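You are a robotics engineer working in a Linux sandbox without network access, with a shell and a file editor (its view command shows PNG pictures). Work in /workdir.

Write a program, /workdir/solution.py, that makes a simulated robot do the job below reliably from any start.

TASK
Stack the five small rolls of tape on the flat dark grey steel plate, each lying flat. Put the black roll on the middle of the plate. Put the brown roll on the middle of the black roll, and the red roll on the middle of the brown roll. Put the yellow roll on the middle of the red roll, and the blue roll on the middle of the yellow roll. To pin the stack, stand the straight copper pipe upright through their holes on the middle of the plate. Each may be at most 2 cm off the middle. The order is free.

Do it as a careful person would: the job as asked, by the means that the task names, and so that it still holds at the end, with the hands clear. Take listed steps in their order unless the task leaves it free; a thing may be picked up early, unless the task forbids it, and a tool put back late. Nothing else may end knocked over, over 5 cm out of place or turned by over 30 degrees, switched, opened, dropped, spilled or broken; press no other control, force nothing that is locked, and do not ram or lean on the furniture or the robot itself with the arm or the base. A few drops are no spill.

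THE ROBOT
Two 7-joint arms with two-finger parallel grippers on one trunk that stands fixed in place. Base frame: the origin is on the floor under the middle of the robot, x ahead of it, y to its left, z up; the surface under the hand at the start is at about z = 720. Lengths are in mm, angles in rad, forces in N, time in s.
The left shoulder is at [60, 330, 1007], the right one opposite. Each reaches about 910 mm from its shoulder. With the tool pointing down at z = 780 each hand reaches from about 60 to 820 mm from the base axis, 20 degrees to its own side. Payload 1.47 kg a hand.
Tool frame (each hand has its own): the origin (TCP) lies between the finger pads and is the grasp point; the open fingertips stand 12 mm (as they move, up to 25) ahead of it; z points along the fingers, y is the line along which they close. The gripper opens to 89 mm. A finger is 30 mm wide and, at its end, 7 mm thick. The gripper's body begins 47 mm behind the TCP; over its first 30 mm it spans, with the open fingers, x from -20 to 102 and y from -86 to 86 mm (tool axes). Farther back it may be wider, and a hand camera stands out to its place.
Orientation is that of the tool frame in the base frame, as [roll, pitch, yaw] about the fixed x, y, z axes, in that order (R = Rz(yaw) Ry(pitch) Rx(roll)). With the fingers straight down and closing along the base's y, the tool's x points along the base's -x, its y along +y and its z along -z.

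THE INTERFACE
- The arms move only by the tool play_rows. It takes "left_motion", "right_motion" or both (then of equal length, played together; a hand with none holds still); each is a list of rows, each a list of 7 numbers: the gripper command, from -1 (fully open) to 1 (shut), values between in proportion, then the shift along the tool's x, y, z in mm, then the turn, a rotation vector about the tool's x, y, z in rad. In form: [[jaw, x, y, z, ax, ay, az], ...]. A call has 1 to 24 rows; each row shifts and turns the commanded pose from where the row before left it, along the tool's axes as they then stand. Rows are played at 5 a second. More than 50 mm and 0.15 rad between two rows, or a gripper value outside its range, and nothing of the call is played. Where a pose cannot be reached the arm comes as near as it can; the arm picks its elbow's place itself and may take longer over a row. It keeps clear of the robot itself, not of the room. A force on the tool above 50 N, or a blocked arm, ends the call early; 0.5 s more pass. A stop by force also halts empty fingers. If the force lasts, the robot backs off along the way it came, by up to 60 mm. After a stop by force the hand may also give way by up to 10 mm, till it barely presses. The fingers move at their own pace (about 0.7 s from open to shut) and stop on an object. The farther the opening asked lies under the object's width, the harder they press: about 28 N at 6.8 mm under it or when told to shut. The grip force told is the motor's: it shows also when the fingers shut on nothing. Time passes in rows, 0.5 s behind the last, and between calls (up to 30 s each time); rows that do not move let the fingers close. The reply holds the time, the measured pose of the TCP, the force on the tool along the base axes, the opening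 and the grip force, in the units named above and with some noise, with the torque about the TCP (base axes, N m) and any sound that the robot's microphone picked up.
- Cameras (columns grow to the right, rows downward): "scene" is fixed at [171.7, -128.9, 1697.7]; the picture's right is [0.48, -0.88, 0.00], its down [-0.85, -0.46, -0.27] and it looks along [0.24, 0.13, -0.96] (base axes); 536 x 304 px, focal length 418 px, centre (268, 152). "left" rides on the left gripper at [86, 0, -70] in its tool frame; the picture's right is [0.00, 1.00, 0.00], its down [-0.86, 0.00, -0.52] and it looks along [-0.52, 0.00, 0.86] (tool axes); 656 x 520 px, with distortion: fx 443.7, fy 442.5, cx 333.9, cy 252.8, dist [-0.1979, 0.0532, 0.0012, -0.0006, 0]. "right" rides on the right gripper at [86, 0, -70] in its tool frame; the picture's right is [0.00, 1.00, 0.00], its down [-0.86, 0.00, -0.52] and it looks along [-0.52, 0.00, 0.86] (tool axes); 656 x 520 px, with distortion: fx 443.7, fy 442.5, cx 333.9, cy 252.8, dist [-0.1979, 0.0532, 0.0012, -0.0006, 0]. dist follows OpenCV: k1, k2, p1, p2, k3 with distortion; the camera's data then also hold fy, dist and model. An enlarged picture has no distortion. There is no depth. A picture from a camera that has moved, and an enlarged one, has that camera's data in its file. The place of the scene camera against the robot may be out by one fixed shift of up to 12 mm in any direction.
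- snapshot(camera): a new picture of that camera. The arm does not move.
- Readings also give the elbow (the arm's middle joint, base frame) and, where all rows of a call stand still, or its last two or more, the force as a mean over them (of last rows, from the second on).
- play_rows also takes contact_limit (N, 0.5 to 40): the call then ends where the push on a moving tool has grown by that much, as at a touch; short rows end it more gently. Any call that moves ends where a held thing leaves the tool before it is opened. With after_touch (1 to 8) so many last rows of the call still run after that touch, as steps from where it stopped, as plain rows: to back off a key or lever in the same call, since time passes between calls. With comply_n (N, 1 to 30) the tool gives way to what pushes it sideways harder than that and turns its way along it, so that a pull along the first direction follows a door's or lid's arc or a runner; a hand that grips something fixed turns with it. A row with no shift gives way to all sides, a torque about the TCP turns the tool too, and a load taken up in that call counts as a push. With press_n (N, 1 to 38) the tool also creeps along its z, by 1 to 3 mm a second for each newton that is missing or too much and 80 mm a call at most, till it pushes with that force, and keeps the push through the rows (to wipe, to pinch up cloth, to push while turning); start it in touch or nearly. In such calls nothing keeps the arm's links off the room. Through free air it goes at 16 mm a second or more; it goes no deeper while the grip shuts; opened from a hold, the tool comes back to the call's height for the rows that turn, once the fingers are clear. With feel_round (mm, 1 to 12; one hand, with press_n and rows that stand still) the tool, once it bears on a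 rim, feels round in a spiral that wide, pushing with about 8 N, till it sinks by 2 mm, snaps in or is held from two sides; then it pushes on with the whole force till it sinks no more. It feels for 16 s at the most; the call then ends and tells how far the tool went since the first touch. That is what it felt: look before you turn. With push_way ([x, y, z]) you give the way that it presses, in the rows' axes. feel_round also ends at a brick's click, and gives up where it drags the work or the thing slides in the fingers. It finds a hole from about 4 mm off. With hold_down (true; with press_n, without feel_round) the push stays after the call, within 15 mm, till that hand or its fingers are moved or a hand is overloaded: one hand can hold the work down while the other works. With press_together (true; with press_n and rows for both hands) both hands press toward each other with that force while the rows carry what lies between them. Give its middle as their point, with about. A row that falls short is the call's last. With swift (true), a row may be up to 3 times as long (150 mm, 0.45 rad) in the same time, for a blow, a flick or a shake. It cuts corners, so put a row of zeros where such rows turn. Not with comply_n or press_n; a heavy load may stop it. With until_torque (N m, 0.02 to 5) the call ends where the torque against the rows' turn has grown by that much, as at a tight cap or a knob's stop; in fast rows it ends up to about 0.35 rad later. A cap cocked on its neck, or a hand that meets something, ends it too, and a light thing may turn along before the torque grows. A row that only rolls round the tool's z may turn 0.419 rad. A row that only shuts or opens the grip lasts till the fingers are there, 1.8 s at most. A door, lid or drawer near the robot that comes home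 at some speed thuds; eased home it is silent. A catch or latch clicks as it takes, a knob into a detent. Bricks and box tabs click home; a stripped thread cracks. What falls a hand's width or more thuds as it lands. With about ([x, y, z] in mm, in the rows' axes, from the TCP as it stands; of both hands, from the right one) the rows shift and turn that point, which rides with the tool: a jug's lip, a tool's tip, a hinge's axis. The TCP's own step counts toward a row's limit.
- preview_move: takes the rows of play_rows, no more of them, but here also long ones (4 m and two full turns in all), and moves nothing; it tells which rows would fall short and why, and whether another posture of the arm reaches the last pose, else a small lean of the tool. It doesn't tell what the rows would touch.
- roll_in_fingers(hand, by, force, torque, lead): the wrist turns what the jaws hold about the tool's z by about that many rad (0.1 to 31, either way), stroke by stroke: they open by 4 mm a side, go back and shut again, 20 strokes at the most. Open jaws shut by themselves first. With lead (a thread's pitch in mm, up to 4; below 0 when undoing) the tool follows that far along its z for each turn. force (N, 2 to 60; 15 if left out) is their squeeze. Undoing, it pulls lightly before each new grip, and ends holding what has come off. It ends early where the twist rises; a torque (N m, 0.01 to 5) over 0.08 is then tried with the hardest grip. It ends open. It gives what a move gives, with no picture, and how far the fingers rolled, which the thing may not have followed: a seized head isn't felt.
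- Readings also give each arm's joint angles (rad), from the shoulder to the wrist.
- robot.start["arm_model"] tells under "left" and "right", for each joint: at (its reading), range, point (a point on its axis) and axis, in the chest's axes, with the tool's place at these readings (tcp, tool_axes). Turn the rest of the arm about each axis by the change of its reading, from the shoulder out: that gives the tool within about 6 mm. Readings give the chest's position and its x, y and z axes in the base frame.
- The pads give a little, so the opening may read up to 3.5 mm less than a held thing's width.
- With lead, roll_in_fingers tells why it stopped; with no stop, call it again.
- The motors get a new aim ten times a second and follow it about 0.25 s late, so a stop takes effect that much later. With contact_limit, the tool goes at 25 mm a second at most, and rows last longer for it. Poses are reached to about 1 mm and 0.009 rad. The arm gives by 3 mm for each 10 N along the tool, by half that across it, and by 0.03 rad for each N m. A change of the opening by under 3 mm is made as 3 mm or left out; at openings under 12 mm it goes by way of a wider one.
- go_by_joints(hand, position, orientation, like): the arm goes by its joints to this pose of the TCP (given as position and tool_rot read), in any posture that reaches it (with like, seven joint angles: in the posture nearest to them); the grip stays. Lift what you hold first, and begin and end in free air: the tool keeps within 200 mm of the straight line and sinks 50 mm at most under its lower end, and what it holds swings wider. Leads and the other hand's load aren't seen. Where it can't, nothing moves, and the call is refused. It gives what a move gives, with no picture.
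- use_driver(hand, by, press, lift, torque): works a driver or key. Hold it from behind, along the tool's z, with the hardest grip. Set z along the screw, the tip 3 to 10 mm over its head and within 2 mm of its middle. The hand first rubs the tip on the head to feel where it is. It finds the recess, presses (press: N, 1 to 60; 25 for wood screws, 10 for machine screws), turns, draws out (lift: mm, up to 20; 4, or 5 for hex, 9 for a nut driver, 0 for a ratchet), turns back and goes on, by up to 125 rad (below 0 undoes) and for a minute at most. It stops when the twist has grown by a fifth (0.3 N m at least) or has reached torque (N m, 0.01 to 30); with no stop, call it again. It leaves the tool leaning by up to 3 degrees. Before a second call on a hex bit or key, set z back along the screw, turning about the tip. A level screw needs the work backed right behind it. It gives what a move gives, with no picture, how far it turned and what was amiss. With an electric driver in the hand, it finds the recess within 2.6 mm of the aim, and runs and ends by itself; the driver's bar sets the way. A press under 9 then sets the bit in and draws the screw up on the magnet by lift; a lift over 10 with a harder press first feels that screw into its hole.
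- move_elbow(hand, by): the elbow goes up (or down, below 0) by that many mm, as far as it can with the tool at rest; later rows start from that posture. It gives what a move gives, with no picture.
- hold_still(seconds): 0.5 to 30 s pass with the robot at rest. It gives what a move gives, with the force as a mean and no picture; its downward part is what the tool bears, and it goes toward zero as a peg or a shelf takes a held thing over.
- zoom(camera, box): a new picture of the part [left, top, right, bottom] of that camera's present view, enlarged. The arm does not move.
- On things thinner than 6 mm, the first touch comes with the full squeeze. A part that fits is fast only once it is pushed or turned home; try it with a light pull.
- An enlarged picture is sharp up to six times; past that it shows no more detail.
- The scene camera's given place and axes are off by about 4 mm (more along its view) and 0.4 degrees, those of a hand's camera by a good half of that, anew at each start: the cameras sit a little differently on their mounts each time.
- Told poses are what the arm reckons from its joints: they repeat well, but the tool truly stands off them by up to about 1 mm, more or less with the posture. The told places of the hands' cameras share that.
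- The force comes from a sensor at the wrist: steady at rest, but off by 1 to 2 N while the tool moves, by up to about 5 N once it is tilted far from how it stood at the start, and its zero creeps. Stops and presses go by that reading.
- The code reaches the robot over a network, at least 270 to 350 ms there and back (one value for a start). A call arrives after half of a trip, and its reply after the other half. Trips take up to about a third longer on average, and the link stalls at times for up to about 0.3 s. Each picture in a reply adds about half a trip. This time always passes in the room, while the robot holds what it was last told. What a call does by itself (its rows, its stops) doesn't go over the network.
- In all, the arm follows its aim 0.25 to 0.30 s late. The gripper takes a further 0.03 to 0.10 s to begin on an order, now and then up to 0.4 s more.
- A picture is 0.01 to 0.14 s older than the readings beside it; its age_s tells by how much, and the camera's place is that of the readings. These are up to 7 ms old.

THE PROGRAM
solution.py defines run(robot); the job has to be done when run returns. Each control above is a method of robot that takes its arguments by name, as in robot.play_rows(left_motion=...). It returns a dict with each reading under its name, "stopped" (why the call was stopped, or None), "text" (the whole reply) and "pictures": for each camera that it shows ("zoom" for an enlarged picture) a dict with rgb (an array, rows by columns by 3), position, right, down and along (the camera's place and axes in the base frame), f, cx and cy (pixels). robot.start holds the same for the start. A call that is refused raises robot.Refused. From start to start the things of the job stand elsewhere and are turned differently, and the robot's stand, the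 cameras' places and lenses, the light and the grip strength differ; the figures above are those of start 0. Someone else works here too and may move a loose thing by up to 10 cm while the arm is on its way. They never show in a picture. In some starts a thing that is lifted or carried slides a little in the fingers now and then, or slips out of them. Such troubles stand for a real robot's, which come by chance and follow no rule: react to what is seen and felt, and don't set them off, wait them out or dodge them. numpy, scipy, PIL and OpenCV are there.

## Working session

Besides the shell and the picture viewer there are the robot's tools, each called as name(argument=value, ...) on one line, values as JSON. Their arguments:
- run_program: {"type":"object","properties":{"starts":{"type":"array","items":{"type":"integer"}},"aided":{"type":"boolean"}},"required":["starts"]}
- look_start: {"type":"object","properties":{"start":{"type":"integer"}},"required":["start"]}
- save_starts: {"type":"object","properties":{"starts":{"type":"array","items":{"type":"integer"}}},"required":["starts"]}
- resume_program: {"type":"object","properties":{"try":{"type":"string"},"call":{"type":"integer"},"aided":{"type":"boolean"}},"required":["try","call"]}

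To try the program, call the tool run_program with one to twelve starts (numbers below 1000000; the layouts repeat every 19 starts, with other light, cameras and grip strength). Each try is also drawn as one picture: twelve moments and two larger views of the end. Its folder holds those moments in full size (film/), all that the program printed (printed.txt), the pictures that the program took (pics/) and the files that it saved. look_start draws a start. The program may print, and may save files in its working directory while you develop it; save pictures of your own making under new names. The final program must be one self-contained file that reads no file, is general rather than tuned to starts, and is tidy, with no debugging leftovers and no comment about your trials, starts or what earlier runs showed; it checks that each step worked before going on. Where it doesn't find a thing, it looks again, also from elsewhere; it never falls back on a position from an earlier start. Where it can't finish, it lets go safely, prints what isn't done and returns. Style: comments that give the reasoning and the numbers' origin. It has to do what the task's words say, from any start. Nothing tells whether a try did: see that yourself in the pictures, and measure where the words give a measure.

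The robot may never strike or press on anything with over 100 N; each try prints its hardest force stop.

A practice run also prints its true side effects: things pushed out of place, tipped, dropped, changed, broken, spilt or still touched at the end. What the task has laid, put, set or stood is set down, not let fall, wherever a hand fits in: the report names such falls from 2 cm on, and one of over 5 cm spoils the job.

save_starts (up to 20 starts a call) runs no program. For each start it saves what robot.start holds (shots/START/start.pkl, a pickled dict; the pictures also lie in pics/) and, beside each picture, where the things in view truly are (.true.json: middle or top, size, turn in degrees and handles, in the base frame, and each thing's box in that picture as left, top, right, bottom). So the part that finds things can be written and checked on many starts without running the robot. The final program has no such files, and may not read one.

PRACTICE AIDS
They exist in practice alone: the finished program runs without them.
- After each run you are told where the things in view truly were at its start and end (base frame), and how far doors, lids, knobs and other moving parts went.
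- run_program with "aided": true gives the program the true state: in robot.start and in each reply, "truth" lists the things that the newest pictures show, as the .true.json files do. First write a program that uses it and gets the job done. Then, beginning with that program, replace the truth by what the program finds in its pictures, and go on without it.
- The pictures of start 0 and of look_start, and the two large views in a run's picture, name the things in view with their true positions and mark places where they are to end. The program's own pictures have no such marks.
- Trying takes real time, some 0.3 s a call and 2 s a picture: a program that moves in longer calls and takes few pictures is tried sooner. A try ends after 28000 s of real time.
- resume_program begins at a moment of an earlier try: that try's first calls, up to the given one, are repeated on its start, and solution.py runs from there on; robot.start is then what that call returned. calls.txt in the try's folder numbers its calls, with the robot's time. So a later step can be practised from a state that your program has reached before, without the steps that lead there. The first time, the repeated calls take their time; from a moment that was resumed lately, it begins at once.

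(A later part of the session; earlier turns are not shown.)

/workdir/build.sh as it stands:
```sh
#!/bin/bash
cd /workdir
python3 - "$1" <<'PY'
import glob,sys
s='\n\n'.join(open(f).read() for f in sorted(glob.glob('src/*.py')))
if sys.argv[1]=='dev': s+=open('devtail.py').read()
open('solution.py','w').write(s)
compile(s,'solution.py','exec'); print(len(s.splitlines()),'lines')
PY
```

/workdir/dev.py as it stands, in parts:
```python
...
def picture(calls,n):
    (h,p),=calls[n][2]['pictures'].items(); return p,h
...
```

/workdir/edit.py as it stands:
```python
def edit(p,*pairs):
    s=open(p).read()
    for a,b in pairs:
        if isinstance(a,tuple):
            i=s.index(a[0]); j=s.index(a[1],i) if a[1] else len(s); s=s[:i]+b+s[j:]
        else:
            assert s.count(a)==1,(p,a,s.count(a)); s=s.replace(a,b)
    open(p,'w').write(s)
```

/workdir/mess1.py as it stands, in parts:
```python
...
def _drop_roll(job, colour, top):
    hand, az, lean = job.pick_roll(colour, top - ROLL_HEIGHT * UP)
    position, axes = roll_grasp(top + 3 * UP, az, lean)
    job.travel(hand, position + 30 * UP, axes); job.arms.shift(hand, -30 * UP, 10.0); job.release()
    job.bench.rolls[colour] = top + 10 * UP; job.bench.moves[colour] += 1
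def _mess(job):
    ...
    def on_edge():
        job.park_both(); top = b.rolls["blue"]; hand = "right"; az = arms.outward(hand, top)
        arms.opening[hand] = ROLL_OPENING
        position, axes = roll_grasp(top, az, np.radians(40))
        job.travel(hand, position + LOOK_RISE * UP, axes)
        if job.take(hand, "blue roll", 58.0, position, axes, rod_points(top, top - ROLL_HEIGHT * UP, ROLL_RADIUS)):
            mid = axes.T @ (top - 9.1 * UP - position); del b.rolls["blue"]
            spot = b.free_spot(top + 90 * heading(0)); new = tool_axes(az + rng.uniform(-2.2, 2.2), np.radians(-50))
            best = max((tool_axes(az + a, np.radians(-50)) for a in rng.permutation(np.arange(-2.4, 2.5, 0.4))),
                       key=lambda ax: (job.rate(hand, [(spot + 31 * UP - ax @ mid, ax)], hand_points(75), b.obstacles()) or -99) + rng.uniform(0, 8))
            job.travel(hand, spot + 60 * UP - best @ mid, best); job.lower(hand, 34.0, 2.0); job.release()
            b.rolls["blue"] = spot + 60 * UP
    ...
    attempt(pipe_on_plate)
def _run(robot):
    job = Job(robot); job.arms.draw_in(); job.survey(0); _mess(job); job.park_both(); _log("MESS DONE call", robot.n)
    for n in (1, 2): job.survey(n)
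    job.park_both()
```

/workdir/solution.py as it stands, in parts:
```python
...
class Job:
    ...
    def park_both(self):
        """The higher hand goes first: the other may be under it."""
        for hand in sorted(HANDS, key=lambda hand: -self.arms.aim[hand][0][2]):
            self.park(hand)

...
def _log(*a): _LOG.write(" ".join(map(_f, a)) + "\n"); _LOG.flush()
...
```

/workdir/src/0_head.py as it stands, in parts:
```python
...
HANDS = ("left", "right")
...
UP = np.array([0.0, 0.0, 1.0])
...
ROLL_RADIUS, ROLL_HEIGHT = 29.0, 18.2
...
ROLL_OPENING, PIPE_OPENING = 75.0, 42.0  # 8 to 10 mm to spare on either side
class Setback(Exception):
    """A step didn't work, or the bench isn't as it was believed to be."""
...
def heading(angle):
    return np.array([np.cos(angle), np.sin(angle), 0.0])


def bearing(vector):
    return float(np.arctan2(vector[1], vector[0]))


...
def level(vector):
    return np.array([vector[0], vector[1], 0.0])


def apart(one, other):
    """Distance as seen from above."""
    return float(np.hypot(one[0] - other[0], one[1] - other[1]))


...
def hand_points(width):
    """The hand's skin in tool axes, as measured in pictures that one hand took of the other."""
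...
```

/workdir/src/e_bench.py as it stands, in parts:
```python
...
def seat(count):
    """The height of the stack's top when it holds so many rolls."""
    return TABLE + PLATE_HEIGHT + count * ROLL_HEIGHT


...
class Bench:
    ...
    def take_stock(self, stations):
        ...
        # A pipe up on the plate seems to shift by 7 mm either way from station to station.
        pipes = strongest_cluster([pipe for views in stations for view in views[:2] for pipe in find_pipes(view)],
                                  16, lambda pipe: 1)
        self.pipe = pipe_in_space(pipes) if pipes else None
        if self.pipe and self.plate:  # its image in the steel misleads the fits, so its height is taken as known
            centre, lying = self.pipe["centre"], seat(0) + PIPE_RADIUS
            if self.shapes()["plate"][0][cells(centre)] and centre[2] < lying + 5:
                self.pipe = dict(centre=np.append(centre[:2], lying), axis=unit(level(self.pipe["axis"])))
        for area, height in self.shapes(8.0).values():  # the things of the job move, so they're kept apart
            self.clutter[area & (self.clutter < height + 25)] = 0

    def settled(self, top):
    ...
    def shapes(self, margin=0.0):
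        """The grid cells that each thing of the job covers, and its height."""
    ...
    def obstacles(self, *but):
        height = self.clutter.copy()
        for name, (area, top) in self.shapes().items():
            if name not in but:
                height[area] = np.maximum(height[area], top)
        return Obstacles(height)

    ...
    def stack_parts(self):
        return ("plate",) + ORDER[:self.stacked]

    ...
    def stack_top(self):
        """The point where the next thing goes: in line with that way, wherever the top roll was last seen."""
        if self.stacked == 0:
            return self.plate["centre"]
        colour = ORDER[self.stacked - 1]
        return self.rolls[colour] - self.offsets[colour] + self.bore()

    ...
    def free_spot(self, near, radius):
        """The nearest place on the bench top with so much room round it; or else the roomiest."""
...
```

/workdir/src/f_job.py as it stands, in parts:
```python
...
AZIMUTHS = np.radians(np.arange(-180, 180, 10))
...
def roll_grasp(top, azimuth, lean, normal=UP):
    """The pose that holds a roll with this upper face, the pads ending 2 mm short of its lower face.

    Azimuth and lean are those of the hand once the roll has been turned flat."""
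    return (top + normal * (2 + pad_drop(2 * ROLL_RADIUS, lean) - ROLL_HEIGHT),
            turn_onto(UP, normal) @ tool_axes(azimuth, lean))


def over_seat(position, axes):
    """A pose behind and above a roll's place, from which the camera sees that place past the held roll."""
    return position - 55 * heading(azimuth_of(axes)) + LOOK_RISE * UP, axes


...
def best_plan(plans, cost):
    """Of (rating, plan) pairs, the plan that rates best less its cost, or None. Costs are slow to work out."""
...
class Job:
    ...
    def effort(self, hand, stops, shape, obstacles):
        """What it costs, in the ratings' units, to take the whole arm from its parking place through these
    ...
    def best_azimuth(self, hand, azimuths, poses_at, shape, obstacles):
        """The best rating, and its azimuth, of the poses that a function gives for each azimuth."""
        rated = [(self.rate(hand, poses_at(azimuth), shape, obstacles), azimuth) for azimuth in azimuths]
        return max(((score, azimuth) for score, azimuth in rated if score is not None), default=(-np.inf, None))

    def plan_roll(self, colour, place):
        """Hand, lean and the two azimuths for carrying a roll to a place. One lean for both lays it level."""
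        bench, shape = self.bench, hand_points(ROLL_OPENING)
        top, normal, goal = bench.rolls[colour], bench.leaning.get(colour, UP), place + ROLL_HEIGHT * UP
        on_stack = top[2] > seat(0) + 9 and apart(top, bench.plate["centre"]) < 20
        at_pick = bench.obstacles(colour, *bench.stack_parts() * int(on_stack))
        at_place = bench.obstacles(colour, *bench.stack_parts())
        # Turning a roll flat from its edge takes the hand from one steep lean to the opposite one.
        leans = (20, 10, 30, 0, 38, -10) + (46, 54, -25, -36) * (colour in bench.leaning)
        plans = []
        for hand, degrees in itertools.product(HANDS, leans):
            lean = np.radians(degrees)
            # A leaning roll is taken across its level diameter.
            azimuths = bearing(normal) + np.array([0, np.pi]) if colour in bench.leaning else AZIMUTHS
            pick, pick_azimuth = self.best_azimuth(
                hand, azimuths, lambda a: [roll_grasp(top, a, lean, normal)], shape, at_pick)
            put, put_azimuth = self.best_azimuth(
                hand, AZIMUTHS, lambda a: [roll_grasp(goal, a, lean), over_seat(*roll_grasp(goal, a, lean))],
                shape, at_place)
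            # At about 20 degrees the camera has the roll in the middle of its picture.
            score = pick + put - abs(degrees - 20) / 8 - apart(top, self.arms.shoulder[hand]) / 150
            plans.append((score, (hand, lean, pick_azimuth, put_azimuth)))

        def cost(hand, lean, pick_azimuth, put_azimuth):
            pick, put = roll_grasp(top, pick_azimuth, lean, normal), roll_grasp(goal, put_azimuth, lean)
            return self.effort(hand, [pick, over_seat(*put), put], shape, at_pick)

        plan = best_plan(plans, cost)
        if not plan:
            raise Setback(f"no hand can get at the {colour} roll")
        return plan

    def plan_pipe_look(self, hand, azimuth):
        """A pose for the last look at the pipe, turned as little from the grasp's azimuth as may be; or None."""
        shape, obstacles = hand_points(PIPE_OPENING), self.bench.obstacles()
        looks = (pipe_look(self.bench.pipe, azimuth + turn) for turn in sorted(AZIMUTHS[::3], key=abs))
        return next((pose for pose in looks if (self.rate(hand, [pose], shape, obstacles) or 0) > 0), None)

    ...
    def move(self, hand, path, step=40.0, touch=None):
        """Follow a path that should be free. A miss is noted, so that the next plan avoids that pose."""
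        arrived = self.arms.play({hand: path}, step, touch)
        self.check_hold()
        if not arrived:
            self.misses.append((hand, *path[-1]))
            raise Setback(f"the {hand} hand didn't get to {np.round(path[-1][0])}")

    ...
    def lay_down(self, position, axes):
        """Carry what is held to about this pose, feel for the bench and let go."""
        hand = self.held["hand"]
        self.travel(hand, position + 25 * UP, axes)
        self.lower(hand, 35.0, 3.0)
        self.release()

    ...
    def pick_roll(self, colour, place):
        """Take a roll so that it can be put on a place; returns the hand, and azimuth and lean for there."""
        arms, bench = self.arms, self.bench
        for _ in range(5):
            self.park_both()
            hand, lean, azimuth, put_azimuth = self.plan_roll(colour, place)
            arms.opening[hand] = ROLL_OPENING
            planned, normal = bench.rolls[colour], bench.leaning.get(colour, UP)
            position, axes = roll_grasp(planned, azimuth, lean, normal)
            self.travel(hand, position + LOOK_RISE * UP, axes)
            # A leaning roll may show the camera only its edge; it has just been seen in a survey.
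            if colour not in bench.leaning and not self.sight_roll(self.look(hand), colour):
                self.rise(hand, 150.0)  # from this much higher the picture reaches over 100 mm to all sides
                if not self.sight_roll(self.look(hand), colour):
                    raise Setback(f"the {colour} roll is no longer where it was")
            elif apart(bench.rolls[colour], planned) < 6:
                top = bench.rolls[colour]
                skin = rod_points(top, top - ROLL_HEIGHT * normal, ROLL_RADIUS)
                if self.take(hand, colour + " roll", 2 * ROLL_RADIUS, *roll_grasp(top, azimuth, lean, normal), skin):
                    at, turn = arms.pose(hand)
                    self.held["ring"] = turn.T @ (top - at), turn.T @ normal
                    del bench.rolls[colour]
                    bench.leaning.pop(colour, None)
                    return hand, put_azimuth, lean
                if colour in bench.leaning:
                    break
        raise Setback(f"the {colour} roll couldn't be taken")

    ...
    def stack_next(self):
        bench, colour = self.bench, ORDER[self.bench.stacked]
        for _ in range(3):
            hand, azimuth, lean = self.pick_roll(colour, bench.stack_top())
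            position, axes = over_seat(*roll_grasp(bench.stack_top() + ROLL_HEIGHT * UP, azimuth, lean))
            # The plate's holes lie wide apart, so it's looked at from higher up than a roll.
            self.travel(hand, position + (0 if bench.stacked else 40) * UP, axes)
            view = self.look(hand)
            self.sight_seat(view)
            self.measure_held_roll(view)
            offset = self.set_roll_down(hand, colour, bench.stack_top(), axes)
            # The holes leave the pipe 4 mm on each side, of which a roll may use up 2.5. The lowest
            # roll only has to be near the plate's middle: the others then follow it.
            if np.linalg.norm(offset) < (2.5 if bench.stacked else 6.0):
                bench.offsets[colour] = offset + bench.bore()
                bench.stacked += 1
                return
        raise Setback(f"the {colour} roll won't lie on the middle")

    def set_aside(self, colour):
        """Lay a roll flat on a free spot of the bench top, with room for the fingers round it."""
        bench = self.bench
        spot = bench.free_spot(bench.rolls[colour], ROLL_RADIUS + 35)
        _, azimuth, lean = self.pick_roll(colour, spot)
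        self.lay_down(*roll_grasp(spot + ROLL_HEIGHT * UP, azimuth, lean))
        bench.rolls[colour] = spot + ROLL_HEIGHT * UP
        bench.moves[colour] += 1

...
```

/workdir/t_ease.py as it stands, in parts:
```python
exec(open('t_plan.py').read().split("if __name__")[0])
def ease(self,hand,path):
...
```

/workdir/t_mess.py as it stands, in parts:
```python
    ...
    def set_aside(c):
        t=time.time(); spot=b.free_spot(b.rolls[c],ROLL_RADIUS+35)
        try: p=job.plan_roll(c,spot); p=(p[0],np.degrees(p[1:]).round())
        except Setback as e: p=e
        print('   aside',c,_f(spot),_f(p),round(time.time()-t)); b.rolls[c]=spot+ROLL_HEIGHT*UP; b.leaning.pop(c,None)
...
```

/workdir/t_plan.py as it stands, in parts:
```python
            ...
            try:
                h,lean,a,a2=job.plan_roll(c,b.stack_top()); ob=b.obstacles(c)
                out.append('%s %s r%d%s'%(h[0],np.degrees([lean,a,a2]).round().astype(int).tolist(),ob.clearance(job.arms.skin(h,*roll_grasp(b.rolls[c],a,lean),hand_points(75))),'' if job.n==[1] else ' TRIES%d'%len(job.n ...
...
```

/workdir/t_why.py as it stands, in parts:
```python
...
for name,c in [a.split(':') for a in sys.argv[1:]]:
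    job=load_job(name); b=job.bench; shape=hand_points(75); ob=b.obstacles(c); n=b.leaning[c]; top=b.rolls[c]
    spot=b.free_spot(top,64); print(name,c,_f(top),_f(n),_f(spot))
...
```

View /workdir/pics/res.png

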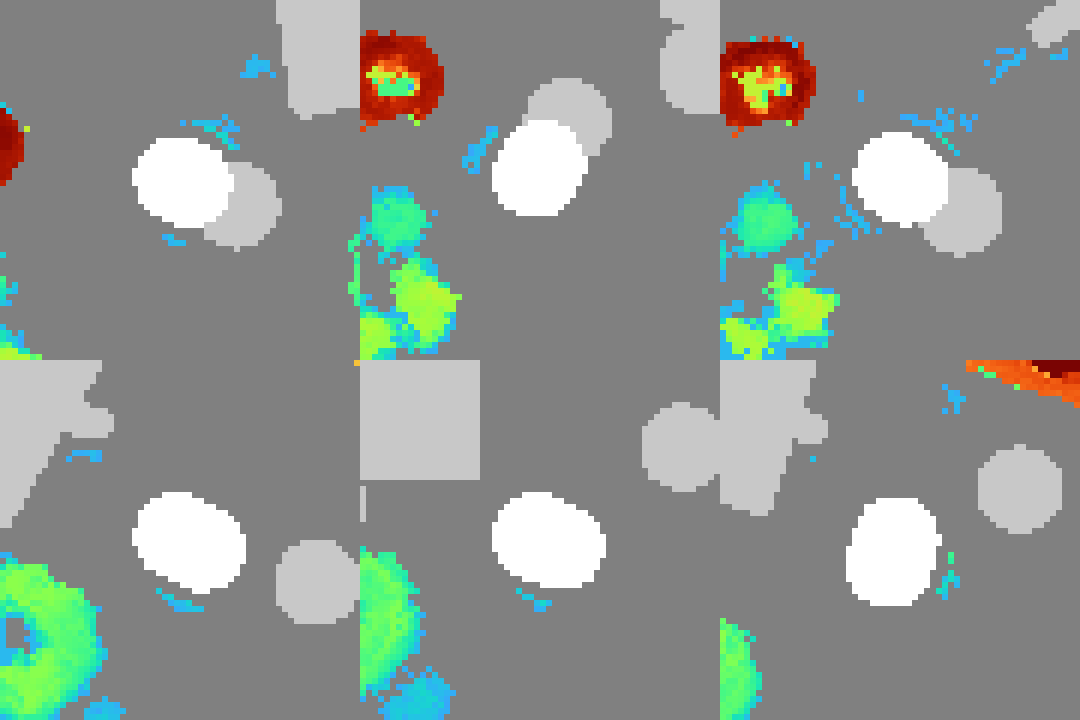

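```bash
cd /workdir; python3 - <<'EOF'
from edit import edit
edit('src/e_bench.py',
("""        for area, height in self.shapes(8.0).values():  # the things of the job move, so they're kept apart
            self.clutter[area & (self.clutter < height + 25)] = 0
""","""        self.clear_map()

    def clear_map(self):
        \"\"\"Take the things of the job out of the height map, since they move.\"\"\"
        for area, height in self.shapes(8.0).values():
            self.clutter[area & (self.clutter < height + 25)] = 0
        # The stereo smears their edges by up to 24 mm, but only in slivers: a true neighbour is thicker.
        thick = ndimage.grey_opening(self.clutter, size=4)
        for area, height in self.shapes(24.0).values():
            self.clutter = np.where(area & (self.clutter < height + 10), thick, self.clutter)
"""))
EOF
sed -i 's/job=load_job(name); b=job.bench/job=load_job(name); b=job.bench; b.clear_map()/' t_why.py t_mess.py
python3 t_why.py 010_1_1:brown 010_5_1:brown 010_11_1:brown 010_5_1:blue 010_6_1:blue 010_7_1:blue | sed "s/[(),']//g; s/np.float64//g" | grep -v put
```

```text
010_1_1 brown [546.9 131.6 748.8] [0.18 0.41 0.89] [636.0 152.0 720.0]
   left 0 [-54 O-154 -46 O-142 -36 O-119 -25 O-98 -10 O-70 0 O-52 10 O-29 20 ok-6 30 ok10 38 ok22 46 ok22 54 ok22 62 ok22]
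   left 1 [-54 ok10 -46 ok22 -36 ok22 -25 ok15 -10 ok15 0 ok3 10 O-22 20 O-43 30 O-62 38 O-72 46 O-87 54 O-100 62 O-123]
   right 0 [-54 R -46 R -36 R -25 R -10 R 0 R 10 R 20 ok-6 30 ok10 38 ok22 46 ok22 54 ok22 62 ok22]
   right 1 [-54 T -46 T -36 T -25 T -10 R 0 R 10 R 20 R 30 R 38 R 46 R 54 R 62 R]
010_5_1 brown [505.0 172.8 749.0] [-0.41 0.24 0.88] [476.0 84.0 720.0]
   left 0 [-54 T -46 T -36 T -25 T -10 T 0 T 10 T 20 T 30 T 38 T 46 T 54 T 62 T]
   left 1 [-54 O-22 -46 O-23 -36 O-20 -25 O-20 -10 ok0 0 ok6 10 ok6 20 ok-7 30 O-22 38 O-37 46 O-47 54 O-62 62 O-75]
   right 0 [-54 O-115 -46 O-97 -36 O-76 -25 O-53 -10 O-25 0 ok-7 10 ok0 20 ok0 30 O-19 38 O-22 46 O-23 54 O-22 62 R]
   right 1 [-54 O-22 -46 O-23 -36 O-20 -25 O-20 -10 ok0 0 ok6 10 ok6 20 ok-7 30 O-22 38 O-37 46 O-47 54 O-62 62 R]
010_11_1 brown [508.8 179.9 747.4] [0.22 0.33 0.92] [624.0 180.0 720.0]
   left 0 [-54 O-144 -46 O-133 -36 O-115 -25 O-91 -10 O-63 0 O-43 10 O-16 20 ok3 30 ok6 38 ok3 46 ok6 54 ok6 62 ok3]
   left 1 [-54 ok6 -46 ok6 -36 ok3 -25 ok6 -10 ok3 0 O-16 10 O-26 20 O-40 30 O-59 38 O-73 46 O-84 54 O-98 62 O-114]
   right 0 [-54 R -46 R -36 R -25 R -10 R 0 R 10 R 20 ok3 30 ok6 38 ok3 46 ok6 54 ok6 62 ok3]
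   right 1 [-54 T -46 T -36 T -25 T -10 R 0 R 10 R 20 R 30 R 38 R 46 R 54 R 62 R]
010_5_1 blue [548.4 -124.4 748.6] [0.43 0.9 0.11] [632.0 -164.0 720.0]
   left 0 [-54 R -46 R -36 R -25 R -10 O-81 0 O-84 10 O-65 20 O-44 30 O-24 38 O-8 46 ok0 54 ok6 62 ok15]
   left 1 [-54 ok10 -46 ok6 -36 ok3 -25 O-12 -10 O-37 0 O-52 10 O-69 20 R 30 R 38 R 46 R 54 R 62 R]
   right 0 [-54 R -46 R -36 R -25 R -10 R 0 R 10 R 20 R 30 R 38 O-8 46 ok0 54 ok6 62 ok15]
   right 1 [-54 ok10 -46 ok6 -36 ok3 -25 R -10 R 0 R 10 R 20 R 30 R 38 R 46 R 54 R 62 R]
010_6_1 blue [532.3 -151.5 747.2] [0.39 0.92 -0.04] [480.0 -248.0 720.0]
   left 0 [-54 R -46 R -36 R -25 R -10 O-112 0 O-100 10 O-84 20 O-86 30 O-65 38 O-49 46 O-33 54 O-17 62 ok-1]
   left 1 [-54 ok15 -46 ok6 -36 ok-6 -25 O-26 -10 O-49 0 O-67 10 O-107 20 R 30 R 38 R 46 R 54 R 62 R]
   right 0 [-54 R -46 R -36 R -25 R -10 R 0 R 10 R 20 R 30 R 38 O-49 46 O-33 54 O-17 62 ok-1]
   right 1 [-54 ok15 -46 ok6 -36 ok-6 -25 R -10 R 0 R 10 R 20 R 30 R 38 R 46 R 54 R 62 R]
010_7_1 blue [518.6 -163.5 747.5] [0.97 -0.25 0.02] [456.0 -240.0 720.0]
   left 0 [-54 R -46 R -36 R -25 R -10 R 0 R 10 R 20 R 30 R 38 R 46 R 54 R 62 R]
   left 1 [-54 R -46 R -36 R -25 R -10 R 0 R 10 R 20 R 30 R 38 R 46 R 54 R 62 R]
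   right 0 [-54 R -46 R -36 R -25 R -10 R 0 R 10 R 20 R 30 R 38 O-83 46 O-56 54 O-40 62 O-20]
   right 1 [-54 ok6 -46 O-12 -36 O-65 -25 R -10 R 0 R 10 R 20 R 30 R 38 R 46 R 54 R 62 R]
```

```bash
cd /workdir; python3 - <<'EOF'
from edit import edit
edit('src/f_job.py',
(("    def plan_roll(self, colour, place):","    def plan_pipe_look"),'''    def plan_roll(self, colour, place):
        """The hand for carrying a roll to a place, and its azimuth and lean at either end.

        One lean for both ends lays the roll level."""
        bench, shape = self.bench, hand_points(ROLL_OPENING)
        top, normal, goal = bench.rolls[colour], bench.leaning.get(colour, UP), place + ROLL_HEIGHT * UP
        on_stack = top[2] > seat(0) + 9 and apart(top, bench.plate["centre"]) < 20
        at_pick = bench.obstacles(colour, *bench.stack_parts() * int(on_stack))
        at_place = bench.obstacles(colour, *bench.stack_parts())
        # Turning a roll flat from its edge takes the hand from one steep lean to the opposite one.
        leans = (20, 10, 30, 0, 38, -10) + (46, 54, 62, -25, -36, -46, -54) * (colour in bench.leaning)
        plans = []
        for hand, degrees in itertools.product(HANDS, leans):
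            # At a steeper lean the hand would meet the bench; the roll tips flat the rest of the way.
            lean, put_lean = np.radians([degrees, np.clip(degrees, -36, 46)])
            # A leaning roll is taken across its level diameter.
            azimuths = bearing(normal) + np.array([0, np.pi]) if colour in bench.leaning else AZIMUTHS
            pick, azimuth = self.best_azimuth(
                hand, azimuths, lambda a: [roll_grasp(top, a, lean, normal)], shape, at_pick)
            put, put_azimuth = self.best_azimuth(
                hand, AZIMUTHS, lambda a: [pose := roll_grasp(goal, a, put_lean), over_seat(*pose)], shape, at_place)
            # At about 20 degrees the camera has the roll in the middle of its picture.
            score = pick + put - abs(degrees - 20) / 8 - apart(top, self.arms.shoulder[hand]) / 150
            plans.append((score, (hand, (azimuth, lean), (put_azimuth, put_lean))))

        def cost(hand, picking, putting):
            pick, put = roll_grasp(top, *picking, normal), roll_grasp(goal, *putting)
            return self.effort(hand, [pick, over_seat(*put), put], shape, at_pick)

        plan = best_plan(plans, cost)
        if not plan:
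            raise Setback(f"no hand can get at the {colour} roll")
        return plan

'''),
('''        """Take a roll so that it can be put on a place; returns the hand, and azimuth and lean for there."""''',
 '''        """Take a roll so that it can be put on a place; returns the hand, and its azimuth and lean for there."""'''),
("hand, lean, azimuth, put_azimuth = self.plan_roll(colour, place)","hand, picking, putting = self.plan_roll(colour, place)"),
("position, axes = roll_grasp(planned, azimuth, lean, normal)","position, axes = roll_grasp(planned, *picking, normal)"),
("*roll_grasp(top, azimuth, lean, normal), skin)","*roll_grasp(top, *picking, normal), skin)"),
("return hand, put_azimuth, lean","return hand, putting"),
("""            hand, azimuth, lean = self.pick_roll(colour, bench.stack_top())
            position, axes = over_seat(*roll_grasp(bench.stack_top() + ROLL_HEIGHT * UP, azimuth, lean))""",
"""            hand, putting = self.pick_roll(colour, bench.stack_top())
            position, axes = over_seat(*roll_grasp(bench.stack_top() + ROLL_HEIGHT * UP, *putting))"""),
("""        _, azimuth, lean = self.pick_roll(colour, spot)
        self.lay_down(*roll_grasp(spot + ROLL_HEIGHT * UP, azimuth, lean))""",
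"""        _, putting = self.pick_roll(colour, spot)
        self.lay_down(*roll_grasp(spot + ROLL_HEIGHT * UP, *putting))"""),
)
edit('t_mess.py',("p=(p[0],np.degrees(p[1:]).round())","p=(p[0],np.degrees(p[1:]).round().ravel())"))
edit('t_plan.py',("h,lean,a,a2=job.plan_roll(c,b.stack_top());","h,(a,lean),(a2,_)=job.plan_roll(c,b.stack_top());"))
edit('t_ease.py',("h,lean,a,a2=job.plan_roll(c,b.stack_top())","h,(a,lean),(a2,_)=job.plan_roll(c,b.stack_top())"))
edit('mess1.py',("hand, az, lean = job.pick_roll","hand, (az, lean) = job.pick_roll"),("b.free_spot(top + 90 * heading(0))","b.free_spot(top + 90 * heading(0), 64)"))
EOF
(timeout 560 python3 t_mess.py 010_1_1 010_2_1 010_5_1 > /tmp/p1.txt 2>&1 &) ; timeout 560 python3 t_mess.py 010_6_1 010_7_1 010_11_1 > /tmp/p2.txt 2>&1; sleep 10; cut -c1-200 /tmp/p1.txt /tmp/p2.txt | grep -v rolls
```

```text
   pipe aside (left, ([618.2, 31.3, 853.1], az-35/lean15), [0.82, -0.57, -0.0], 0.35, 0) [672.0, 156.0, 750.1] az-20/lean20 5
   aside brown [460.0, 164.0, 720.0] (left, [67.0, 38.0, 80.0, 38.0]) 1
   aside black [516.0, -132.0, 720.0] (right, [7.0, 10.0, 90.0, 10.0]) 1
   pin ((left, ([639.2, 168.0, 841.1], az-20/lean15), [0.94, -0.34, 0.0], 0.38, -55.77), az91/lean-68, ([475.6, -7.7, 995.7], az1/lean77))
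   pipe aside (left, ([618.2, 0.3, 853.1], az-70/lean15), [0.35, -0.94, -0.0], 0.35, -50) [609.0, 125.1, 750.1] az-20/lean20 6
   aside brown [528.0, 80.0, 720.0] (left, [-2.0, 20.0, -70.0, 20.0]) 1
   aside black [524.0, -232.0, 720.0] (left, [355.0, 20.0, -90.0, 20.0]) 1
   pin ((left, ([623.2, 120.0, 841.1], az-20/lean15), [0.94, -0.34, 0.0], 0.38, -55.77), az89/lean-68, ([483.0, -35.0, 995.7], az-1/lean77))
   pipe aside (left, ([644.6, 21.0, 853.1], az-103/lean15), [-0.22, -0.98, -0.0], 0.35, 0) [708.0, 136.0, 750.1] az-20/lean20 7
   aside brown [476.0, 84.0, 720.0] (left, [330.0, 0.0, -60.0, 0.0]) 1
   aside blue [640.0, -136.0, 720.0] (left, [64.0, 62.0, -40.0, 46.0]) 1
   aside black [548.0, -116.0, 720.0] (left, [330.0, 20.0, -50.0, 20.0]) 1
   pin ((left, ([675.2, 148.0, 841.1], az-20/lean15), [0.94, -0.34, 0.0], 0.38, -55.77), az91/lean-68, ([462.9, 2.3, 995.7], az1/lean77))
   pipe aside (left, ([636.1, 39.4, 853.1], az-91/lean15), [-0.02, -1.0, -0.0], 0.35, -50) [681.0, 117.1, 750.1] az-20/lean20 6
   aside brown [660.0, 196.0, 720.0] (left, [60.0, 20.0, 80.0, 20.0]) 1
   aside blue [480.0, -248.0, 720.0] (left, [67.0, 62.0, -50.0, 46.0]) 1
   aside black [472.0, 80.0, 720.0] (left, [1.0, -25.0, -50.0, -25.0]) 1
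   pin ((left, ([695.2, 112.0, 841.1], az-20/lean15), [0.94, -0.34, 0.0], 0.38, -55.77), az87/lean-68, ([449.0, -34.9, 995.7], az-3/lean77))
   pipe aside (right, ([601.4, -83.3, 853.1], az69/lean15), [0.36, 0.93, 0.0], 0.35, -50) [617.0, 98.9, 750.1] az20/lean20 6
   aside blue [456.0, -240.0, 720.0] no hand can get at the blue roll 1
   aside brown [428.0, 96.0, 720.0] (left, [-65.0, 20.0, -20.0, 20.0]) 1
   aside black [520.0, 88.0, 720.0] (right, [342.0, 10.0, 40.0, 10.0]) 1
   pin ((left, ([652.0, 148.8, 841.1], az-70/lean15), [-0.94, -0.34, -0.0], -0.38, 55.77), az-93/lean68, ([429.6, -19.7, 995.7], az-3/lean77))
   pipe aside (left, ([620.2, 60.3, 853.1], az-57/lean15), [0.55, -0.83, -0.0], 0.35, -50) [626.0, 148.0, 750.1] az0/lean20 6
   aside brown [656.0, 220.0, 720.0] (left, [56.0, 20.0, 100.0, 20.0]) 1
   aside black [556.0, -116.0, 720.0] (left, [350.0, 20.0, -40.0, 20.0]) 1
   pin ((left, ([641.0, 148.0, 841.1], az0/lean15), [1.0, 0.0, 0.0], 0.38, -55.77), az91/lean-68, ([486.9, -12.7, 995.7], az1/lean77))
```

```bash
cd /workdir; python3 - <<'EOF'
s=open('mess1.py').read()
s=s[:s.index('def _run(robot):')]+'''_survey = Job.survey
def _first(self, n):
    _survey(self, n)
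    if n == 0:
        _mess(self); self.park_both(); _log("MESS DONE call", self.robot.n); raise Setback("mess made")
Job.survey = _first
'''
open('mess2.py','w').write(s)
EOF
./build.sh dev; cat mess2.py >> solution.py; python3 -c "compile(open('/workdir/solution.py').read(),'s','exec')"
```

```text
2012 lines
```

run_program(starts=[1,2,5,6,11], aided=true)

```text
start 1: the program ran to its end; ended at 1146 s after 525 calls; force stops 0; side effects: tape red tipped; tape blue tipped; picture: runs/011_start1/film.png
truly, at the start (base frame, mm): insulating tape middle [404.0, -304.0, 729.0], turned 12.0 degrees; steel wall plate middle [658.0, -6.0, 726.0], turned -83.0 degrees; insulating tape middle [606.0, 146.0, 729.0], turned 170.0 degrees; insulating tape middle [588.0, -194.0, 729.0], turned -161.0 degrees; insulating tape middle [530.0, 92.0, 729.0], turned -92.0 degrees; insulating tape middle [446.0, -175.0, 729.0], turned 106.0 degrees; copper joint middle [393.0, 70.0, 731.0], turned -90.0 degrees; large waste socket middle [570.0, 270.0, 768.0], turned -152.0 degrees; gas cartridge middle [830.0, 180.0, 822.0], turned -120.0 degrees; medium brass nipple middle [480.0, 270.0, 740.0], turned 10.0 degrees; paper tape middle [650.0, 430.0, 831.0], turned -152.0 degrees; large brass nipple middle [420.0, 245.0, 745.0], turned -30.0 degrees; small carton middle [650.0, 427.0, 808.0], turned -140.0 degrees; medium brass nipple middle [460.0, 320.0, 740.0], turned -10.0 degrees; small carton middle [650.0, 430.0, 782.0], turned -144.0 degrees; large brass nipple middle [400.0, 290.0, 745.0], turned -50.0 degrees
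truly, at the end (base frame, mm): insulating tape middle [659.0, -7.0, 741.0], turned 115.0 degrees; steel wall plate middle [658.0, -6.0, 726.0], turned -83.0 degrees; insulating tape middle [659.0, -7.0, 759.0], turned 102.0 degrees; insulating tape middle [660.0, -7.0, 778.0], turned 8.0 degrees; insulating tape middle [660.0, -7.0, 796.0], turned -139.0 degrees; insulating tape middle [659.0, -6.0, 814.0], turned -35.0 degrees; copper joint middle [661.0, -7.0, 792.0], turned -7.0 degrees; additive bottle middle [539.0, -381.0, 805.0], turned -132.0 degrees; additive bottle middle [449.0, -471.0, 805.0], turned -132.0 degrees; large brass nipple middle [390.0, 335.0, 745.0], turned -70.0 degrees; large brass nipple middle [400.0, 290.0, 745.0], turned -50.0 degrees; medium brass nipple middle [460.0, 320.0, 740.0], turned -10.0 degrees; large waste socket middle [570.0, 270.0, 768.0], turned -152.0 degrees; large brass nipple middle [420.0, 245.0, 745.0], turned -30.0 degrees; medium brass nipple middle [400.0, 375.0, 740.0], turned -90.0 degrees; medium brass nipple middle [480.0, 270.0, 740.0], turned 10.0 degrees
Setback: mess made
Setback: no hand can get at the blue roll
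Setback: the red roll isn't held as it should be
Setback: the red roll isn't held as it should be
Setback: the red roll isn't held as it should be
Setback: the red roll isn't held as it should be
Done: five rolls stacked and pinned.

start 2: the program ran to its end; ended at 750 s after 340 calls; force stops 0; side effects: tape blue tipped; picture: runs/011_start2/film.png
truly, at the start (base frame, mm): insulating tape middle [403.0, -299.0, 729.0], turned -93.0 degrees; steel wall plate middle [664.0, -40.0, 726.0], turned 175.0 degrees; insulating tape middle [659.0, 147.0, 729.0], turned -153.0 degrees; insulating tape middle [596.0, -174.0, 729.0], turned 162.0 degrees; insulating tape middle [435.0, 160.0, 729.0], turned -21.0 degrees; insulating tape middle [506.0, -144.0, 729.0], turned 122.0 degrees; copper joint middle [393.0, 70.0, 731.0], turned -90.0 degrees; additive bottle middle [539.0, -381.0, 805.0], turned -132.0 degrees; flux tin middle [710.0, -280.0, 835.0], turned -130.0 degrees; small carton middle [710.0, -283.0, 760.0], turned -110.0 degrees; additive bottle middle [449.0, -471.0, 805.0], turned -132.0 degrees; spray can middle [710.0, -505.0, 840.0], turned -135.0 degrees; solder tin middle [850.0, -280.0, 785.0], turned -152.0 degrees; copper tee middle [812.0, -412.0, 732.0], turned -134.0 degrees; large brass nipple middle [420.0, 245.0, 745.0], turned -30.0 degrees; duct tape middle [480.0, -20.0, 743.0], turned -125.0 degrees
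truly, at the end (base frame, mm): insulating tape middle [665.0, -40.0, 741.0], turned 9.0 degrees; steel wall plate middle [664.0, -40.0, 726.0], turned 175.0 degrees; insulating tape middle [664.0, -39.0, 759.0], turned 133.0 degrees; insulating tape middle [666.0, -40.0, 777.0], turned 172.0 degrees; insulating tape middle [666.0, -39.0, 796.0], turned -41.0 degrees; insulating tape middle [667.0, -39.0, 814.0], turned 149.0 degrees; copper joint middle [668.0, -39.0, 792.0], turned 14.0 degrees; additive bottle middle [539.0, -381.0, 805.0], turned -132.0 degrees; additive bottle middle [449.0, -471.0, 805.0], turned -132.0 degrees; large brass nipple middle [390.0, 335.0, 745.0], turned -70.0 degrees; large brass nipple middle [400.0, 290.0, 745.0], turned -50.0 degrees; medium brass nipple middle [460.0, 320.0, 740.0], turned -10.0 degrees; large waste socket middle [570.0, 270.0, 768.0], turned -152.0 degrees; medium brass nipple middle [400.0, 375.0, 740.0], turned -90.0 degrees; large brass nipple middle [420.0, 245.0, 745.0], turned -30.0 degrees; medium brass nipple middle [480.0, 270.0, 740.0], turned 10.0 degrees
Setback: mess made
Setback: the black roll couldn't be taken
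Done: five rolls stacked and pinned.

start 5: the program ran to its end; ended at 842 s after 356 calls; force stops 0; side effects: tape blue tipped; picture: runs/011_start5/film.png
truly, at the start (base frame, mm): insulating tape middle [428.0, -317.0, 729.0], turned 80.0 degrees; steel wall plate middle [645.0, 5.0, 726.0], turned 150.0 degrees; insulating tape middle [657.0, 192.0, 729.0], turned 26.0 degrees; insulating tape middle [518.0, -218.0, 729.0], turned -101.0 degrees; insulating tape middle [541.0, 151.0, 729.0], turned 74.0 degrees; insulating tape middle [433.0, -173.0, 729.0], turned 71.0 degrees; copper joint middle [393.0, 70.0, 731.0], turned -90.0 degrees; flux tin middle [710.0, -280.0, 835.0], turned -130.0 degrees; additive bottle middle [539.0, -381.0, 805.0], turned -132.0 degrees; large waste socket middle [570.0, 270.0, 768.0], turned -152.0 degrees; small carton middle [710.0, -283.0, 760.0], turned -110.0 degrees; medium brass nipple middle [480.0, 270.0, 740.0], turned 10.0 degrees; large brass nipple middle [420.0, 245.0, 745.0], turned -30.0 degrees; medium brass nipple middle [460.0, 320.0, 740.0], turned -10.0 degrees; large brass nipple middle [400.0, 290.0, 745.0], turned -50.0 degrees; paper tape middle [650.0, 430.0, 831.0], turned -152.0 degrees
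truly, at the end (base frame, mm): insulating tape middle [645.0, 4.0, 741.0], turned 89.0 degrees; steel wall plate middle [645.0, 5.0, 726.0], turned 150.0 degrees; insulating tape middle [646.0, 5.0, 759.0], turned -28.0 degrees; insulating tape middle [646.0, 4.0, 777.0], turned -71.0 degrees; insulating tape middle [647.0, 4.0, 796.0], turned 54.0 degrees; insulating tape middle [646.0, 5.0, 814.0], turned -71.0 degrees; copper joint middle [646.0, 3.0, 792.0], turned 76.0 degrees; additive bottle middle [539.0, -381.0, 805.0], turned -132.0 degrees; additive bottle middle [449.0, -471.0, 805.0], turned -132.0 degrees; large brass nipple middle [390.0, 335.0, 745.0], turned -70.0 degrees; large brass nipple middle [400.0, 290.0, 745.0], turned -50.0 degrees; medium brass nipple middle [460.0, 320.0, 740.0], turned -10.0 degrees; large waste socket middle [570.0, 270.0, 768.0], turned -152.0 degrees; medium brass nipple middle [400.0, 375.0, 740.0], turned -90.0 degrees; large brass nipple middle [420.0, 245.0, 745.0], turned -30.0 degrees; medium brass nipple middle [480.0, 270.0, 740.0], turned 10.0 degrees
Setback: mess made
Setback: not found: blue roll
Done: five rolls stacked and pinned.

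start 6: the program ran to its end; ended at 663 s after 285 calls; force stops 0; side effects: none; picture: runs/011_start6/film.png
truly, at the start (base frame, mm): insulating tape middle [498.0, -168.0, 729.0], turned 174.0 degrees; steel wall plate middle [630.0, -45.0, 726.0], turned -90.0 degrees; insulating tape middle [672.0, 172.0, 729.0], turned -118.0 degrees; insulating tape middle [592.0, -249.0, 729.0], turned -136.0 degrees; insulating tape middle [563.0, 107.0, 729.0], turned -83.0 degrees; insulating tape middle [412.0, -163.0, 729.0], turned -120.0 degrees; copper joint middle [393.0, 70.0, 731.0], turned -90.0 degrees; large waste socket middle [570.0, 270.0, 768.0], turned -152.0 degrees; paper tape middle [650.0, 430.0, 831.0], turned -152.0 degrees; medium brass nipple middle [480.0, 270.0, 740.0], turned 10.0 degrees; small carton middle [650.0, 427.0, 808.0], turned -140.0 degrees; medium brass nipple middle [460.0, 320.0, 740.0], turned -10.0 degrees; additive bottle middle [539.0, -381.0, 805.0], turned -132.0 degrees; large brass nipple middle [420.0, 245.0, 745.0], turned -30.0 degrees; small carton middle [650.0, 430.0, 782.0], turned -144.0 degrees; flux tin middle [710.0, -280.0, 835.0], turned -130.0 degrees
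truly, at the end (base frame, mm): insulating tape middle [631.0, -46.0, 741.0], turned 126.0 degrees; steel wall plate middle [630.0, -45.0, 726.0], turned -90.0 degrees; insulating tape middle [631.0, -46.0, 759.0], turned -92.0 degrees; insulating tape middle [632.0, -46.0, 777.0], turned -55.0 degrees; insulating tape middle [632.0, -46.0, 796.0], turned -93.0 degrees; insulating tape middle [632.0, -46.0, 814.0], turned -50.0 degrees; copper joint middle [631.0, -46.0, 792.0], turned -19.0 degrees; additive bottle middle [539.0, -381.0, 805.0], turned -132.0 degrees; additive bottle middle [449.0, -471.0, 805.0], turned -132.0 degrees; large brass nipple middle [390.0, 335.0, 745.0], turned -70.0 degrees; large brass nipple middle [400.0, 290.0, 745.0], turned -50.0 degrees; medium brass nipple middle [460.0, 320.0, 740.0], turned -10.0 degrees; large waste socket middle [570.0, 270.0, 768.0], turned -152.0 degrees; large brass nipple middle [420.0, 245.0, 745.0], turned -30.0 degrees; medium brass nipple middle [480.0, 270.0, 740.0], turned 10.0 degrees; flux tin middle [710.0, -280.0, 835.0], turned -130.0 degrees
Setback: mess made
Done: five rolls stacked and pinned.

start 11: the program ran to its end; ended at 745 s after 335 calls; force stops 0; side effects: none; picture: runs/011_start11/film.png
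truly, at the start (base frame, mm): insulating tape middle [391.0, -277.0, 729.0], turned 60.0 degrees; steel wall plate middle [668.0, -9.0, 726.0], turned 78.0 degrees; insulating tape middle [712.0, 175.0, 729.0], turned -170.0 degrees; insulating tape middle [510.0, -233.0, 729.0], turned 15.0 degrees; insulating tape middle [485.0, 138.0, 729.0], turned 21.0 degrees; insulating tape middle [525.0, -136.0, 729.0], turned 174.0 degrees; copper joint middle [393.0, 70.0, 731.0], turned -90.0 degrees; large brass nipple middle [420.0, 245.0, 745.0], turned -30.0 degrees; large waste socket middle [570.0, 270.0, 768.0], turned -152.0 degrees; medium brass nipple middle [480.0, 270.0, 740.0], turned 10.0 degrees; large brass nipple middle [400.0, 290.0, 745.0], turned -50.0 degrees; medium brass nipple middle [460.0, 320.0, 740.0], turned -10.0 degrees; duct tape middle [480.0, -20.0, 743.0], turned -125.0 degrees; large brass nipple middle [390.0, 335.0, 745.0], turned -70.0 degrees; medium brass nipple middle [400.0, 375.0, 740.0], turned -90.0 degrees; additive bottle middle [539.0, -381.0, 805.0], turned -132.0 degrees
truly, at the end (base frame, mm): insulating tape middle [669.0, -8.0, 741.0], turned 93.0 degrees; steel wall plate middle [668.0, -9.0, 726.0], turned 78.0 degrees; insulating tape middle [670.0, -9.0, 759.0], turned -89.0 degrees; insulating tape middle [670.0, -7.0, 777.0], turned 75.0 degrees; insulating tape middle [671.0, -8.0, 796.0], turned 13.0 degrees; insulating tape middle [671.0, -7.0, 814.0], turned 164.0 degrees; copper joint middle [670.0, -7.0, 792.0], turned 16.0 degrees; additive bottle middle [539.0, -381.0, 805.0], turned -132.0 degrees; additive bottle middle [449.0, -471.0, 805.0], turned -132.0 degrees; large brass nipple middle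 [390.0, 335.0, 745.0], turned -70.0 degrees; large brass nipple middle [400.0, 290.0, 745.0], turned -50.0 degrees; medium brass nipple middle [460.0, 320.0, 740.0], turned -10.0 degrees; large waste socket middle [570.0, 270.0, 768.0], turned -152.0 degrees; medium brass nipple middle [400.0, 375.0, 740.0], turned -90.0 degrees; paper tape middle [650.0, 430.0, 831.0], turned -152.0 degrees; large brass nipple middle [420.0, 245.0, 745.0], turned -30.0 degrees
Setback: mess made
Setback: the yellow roll isn't held as it should be
Done: five rolls stacked and pinned.
```

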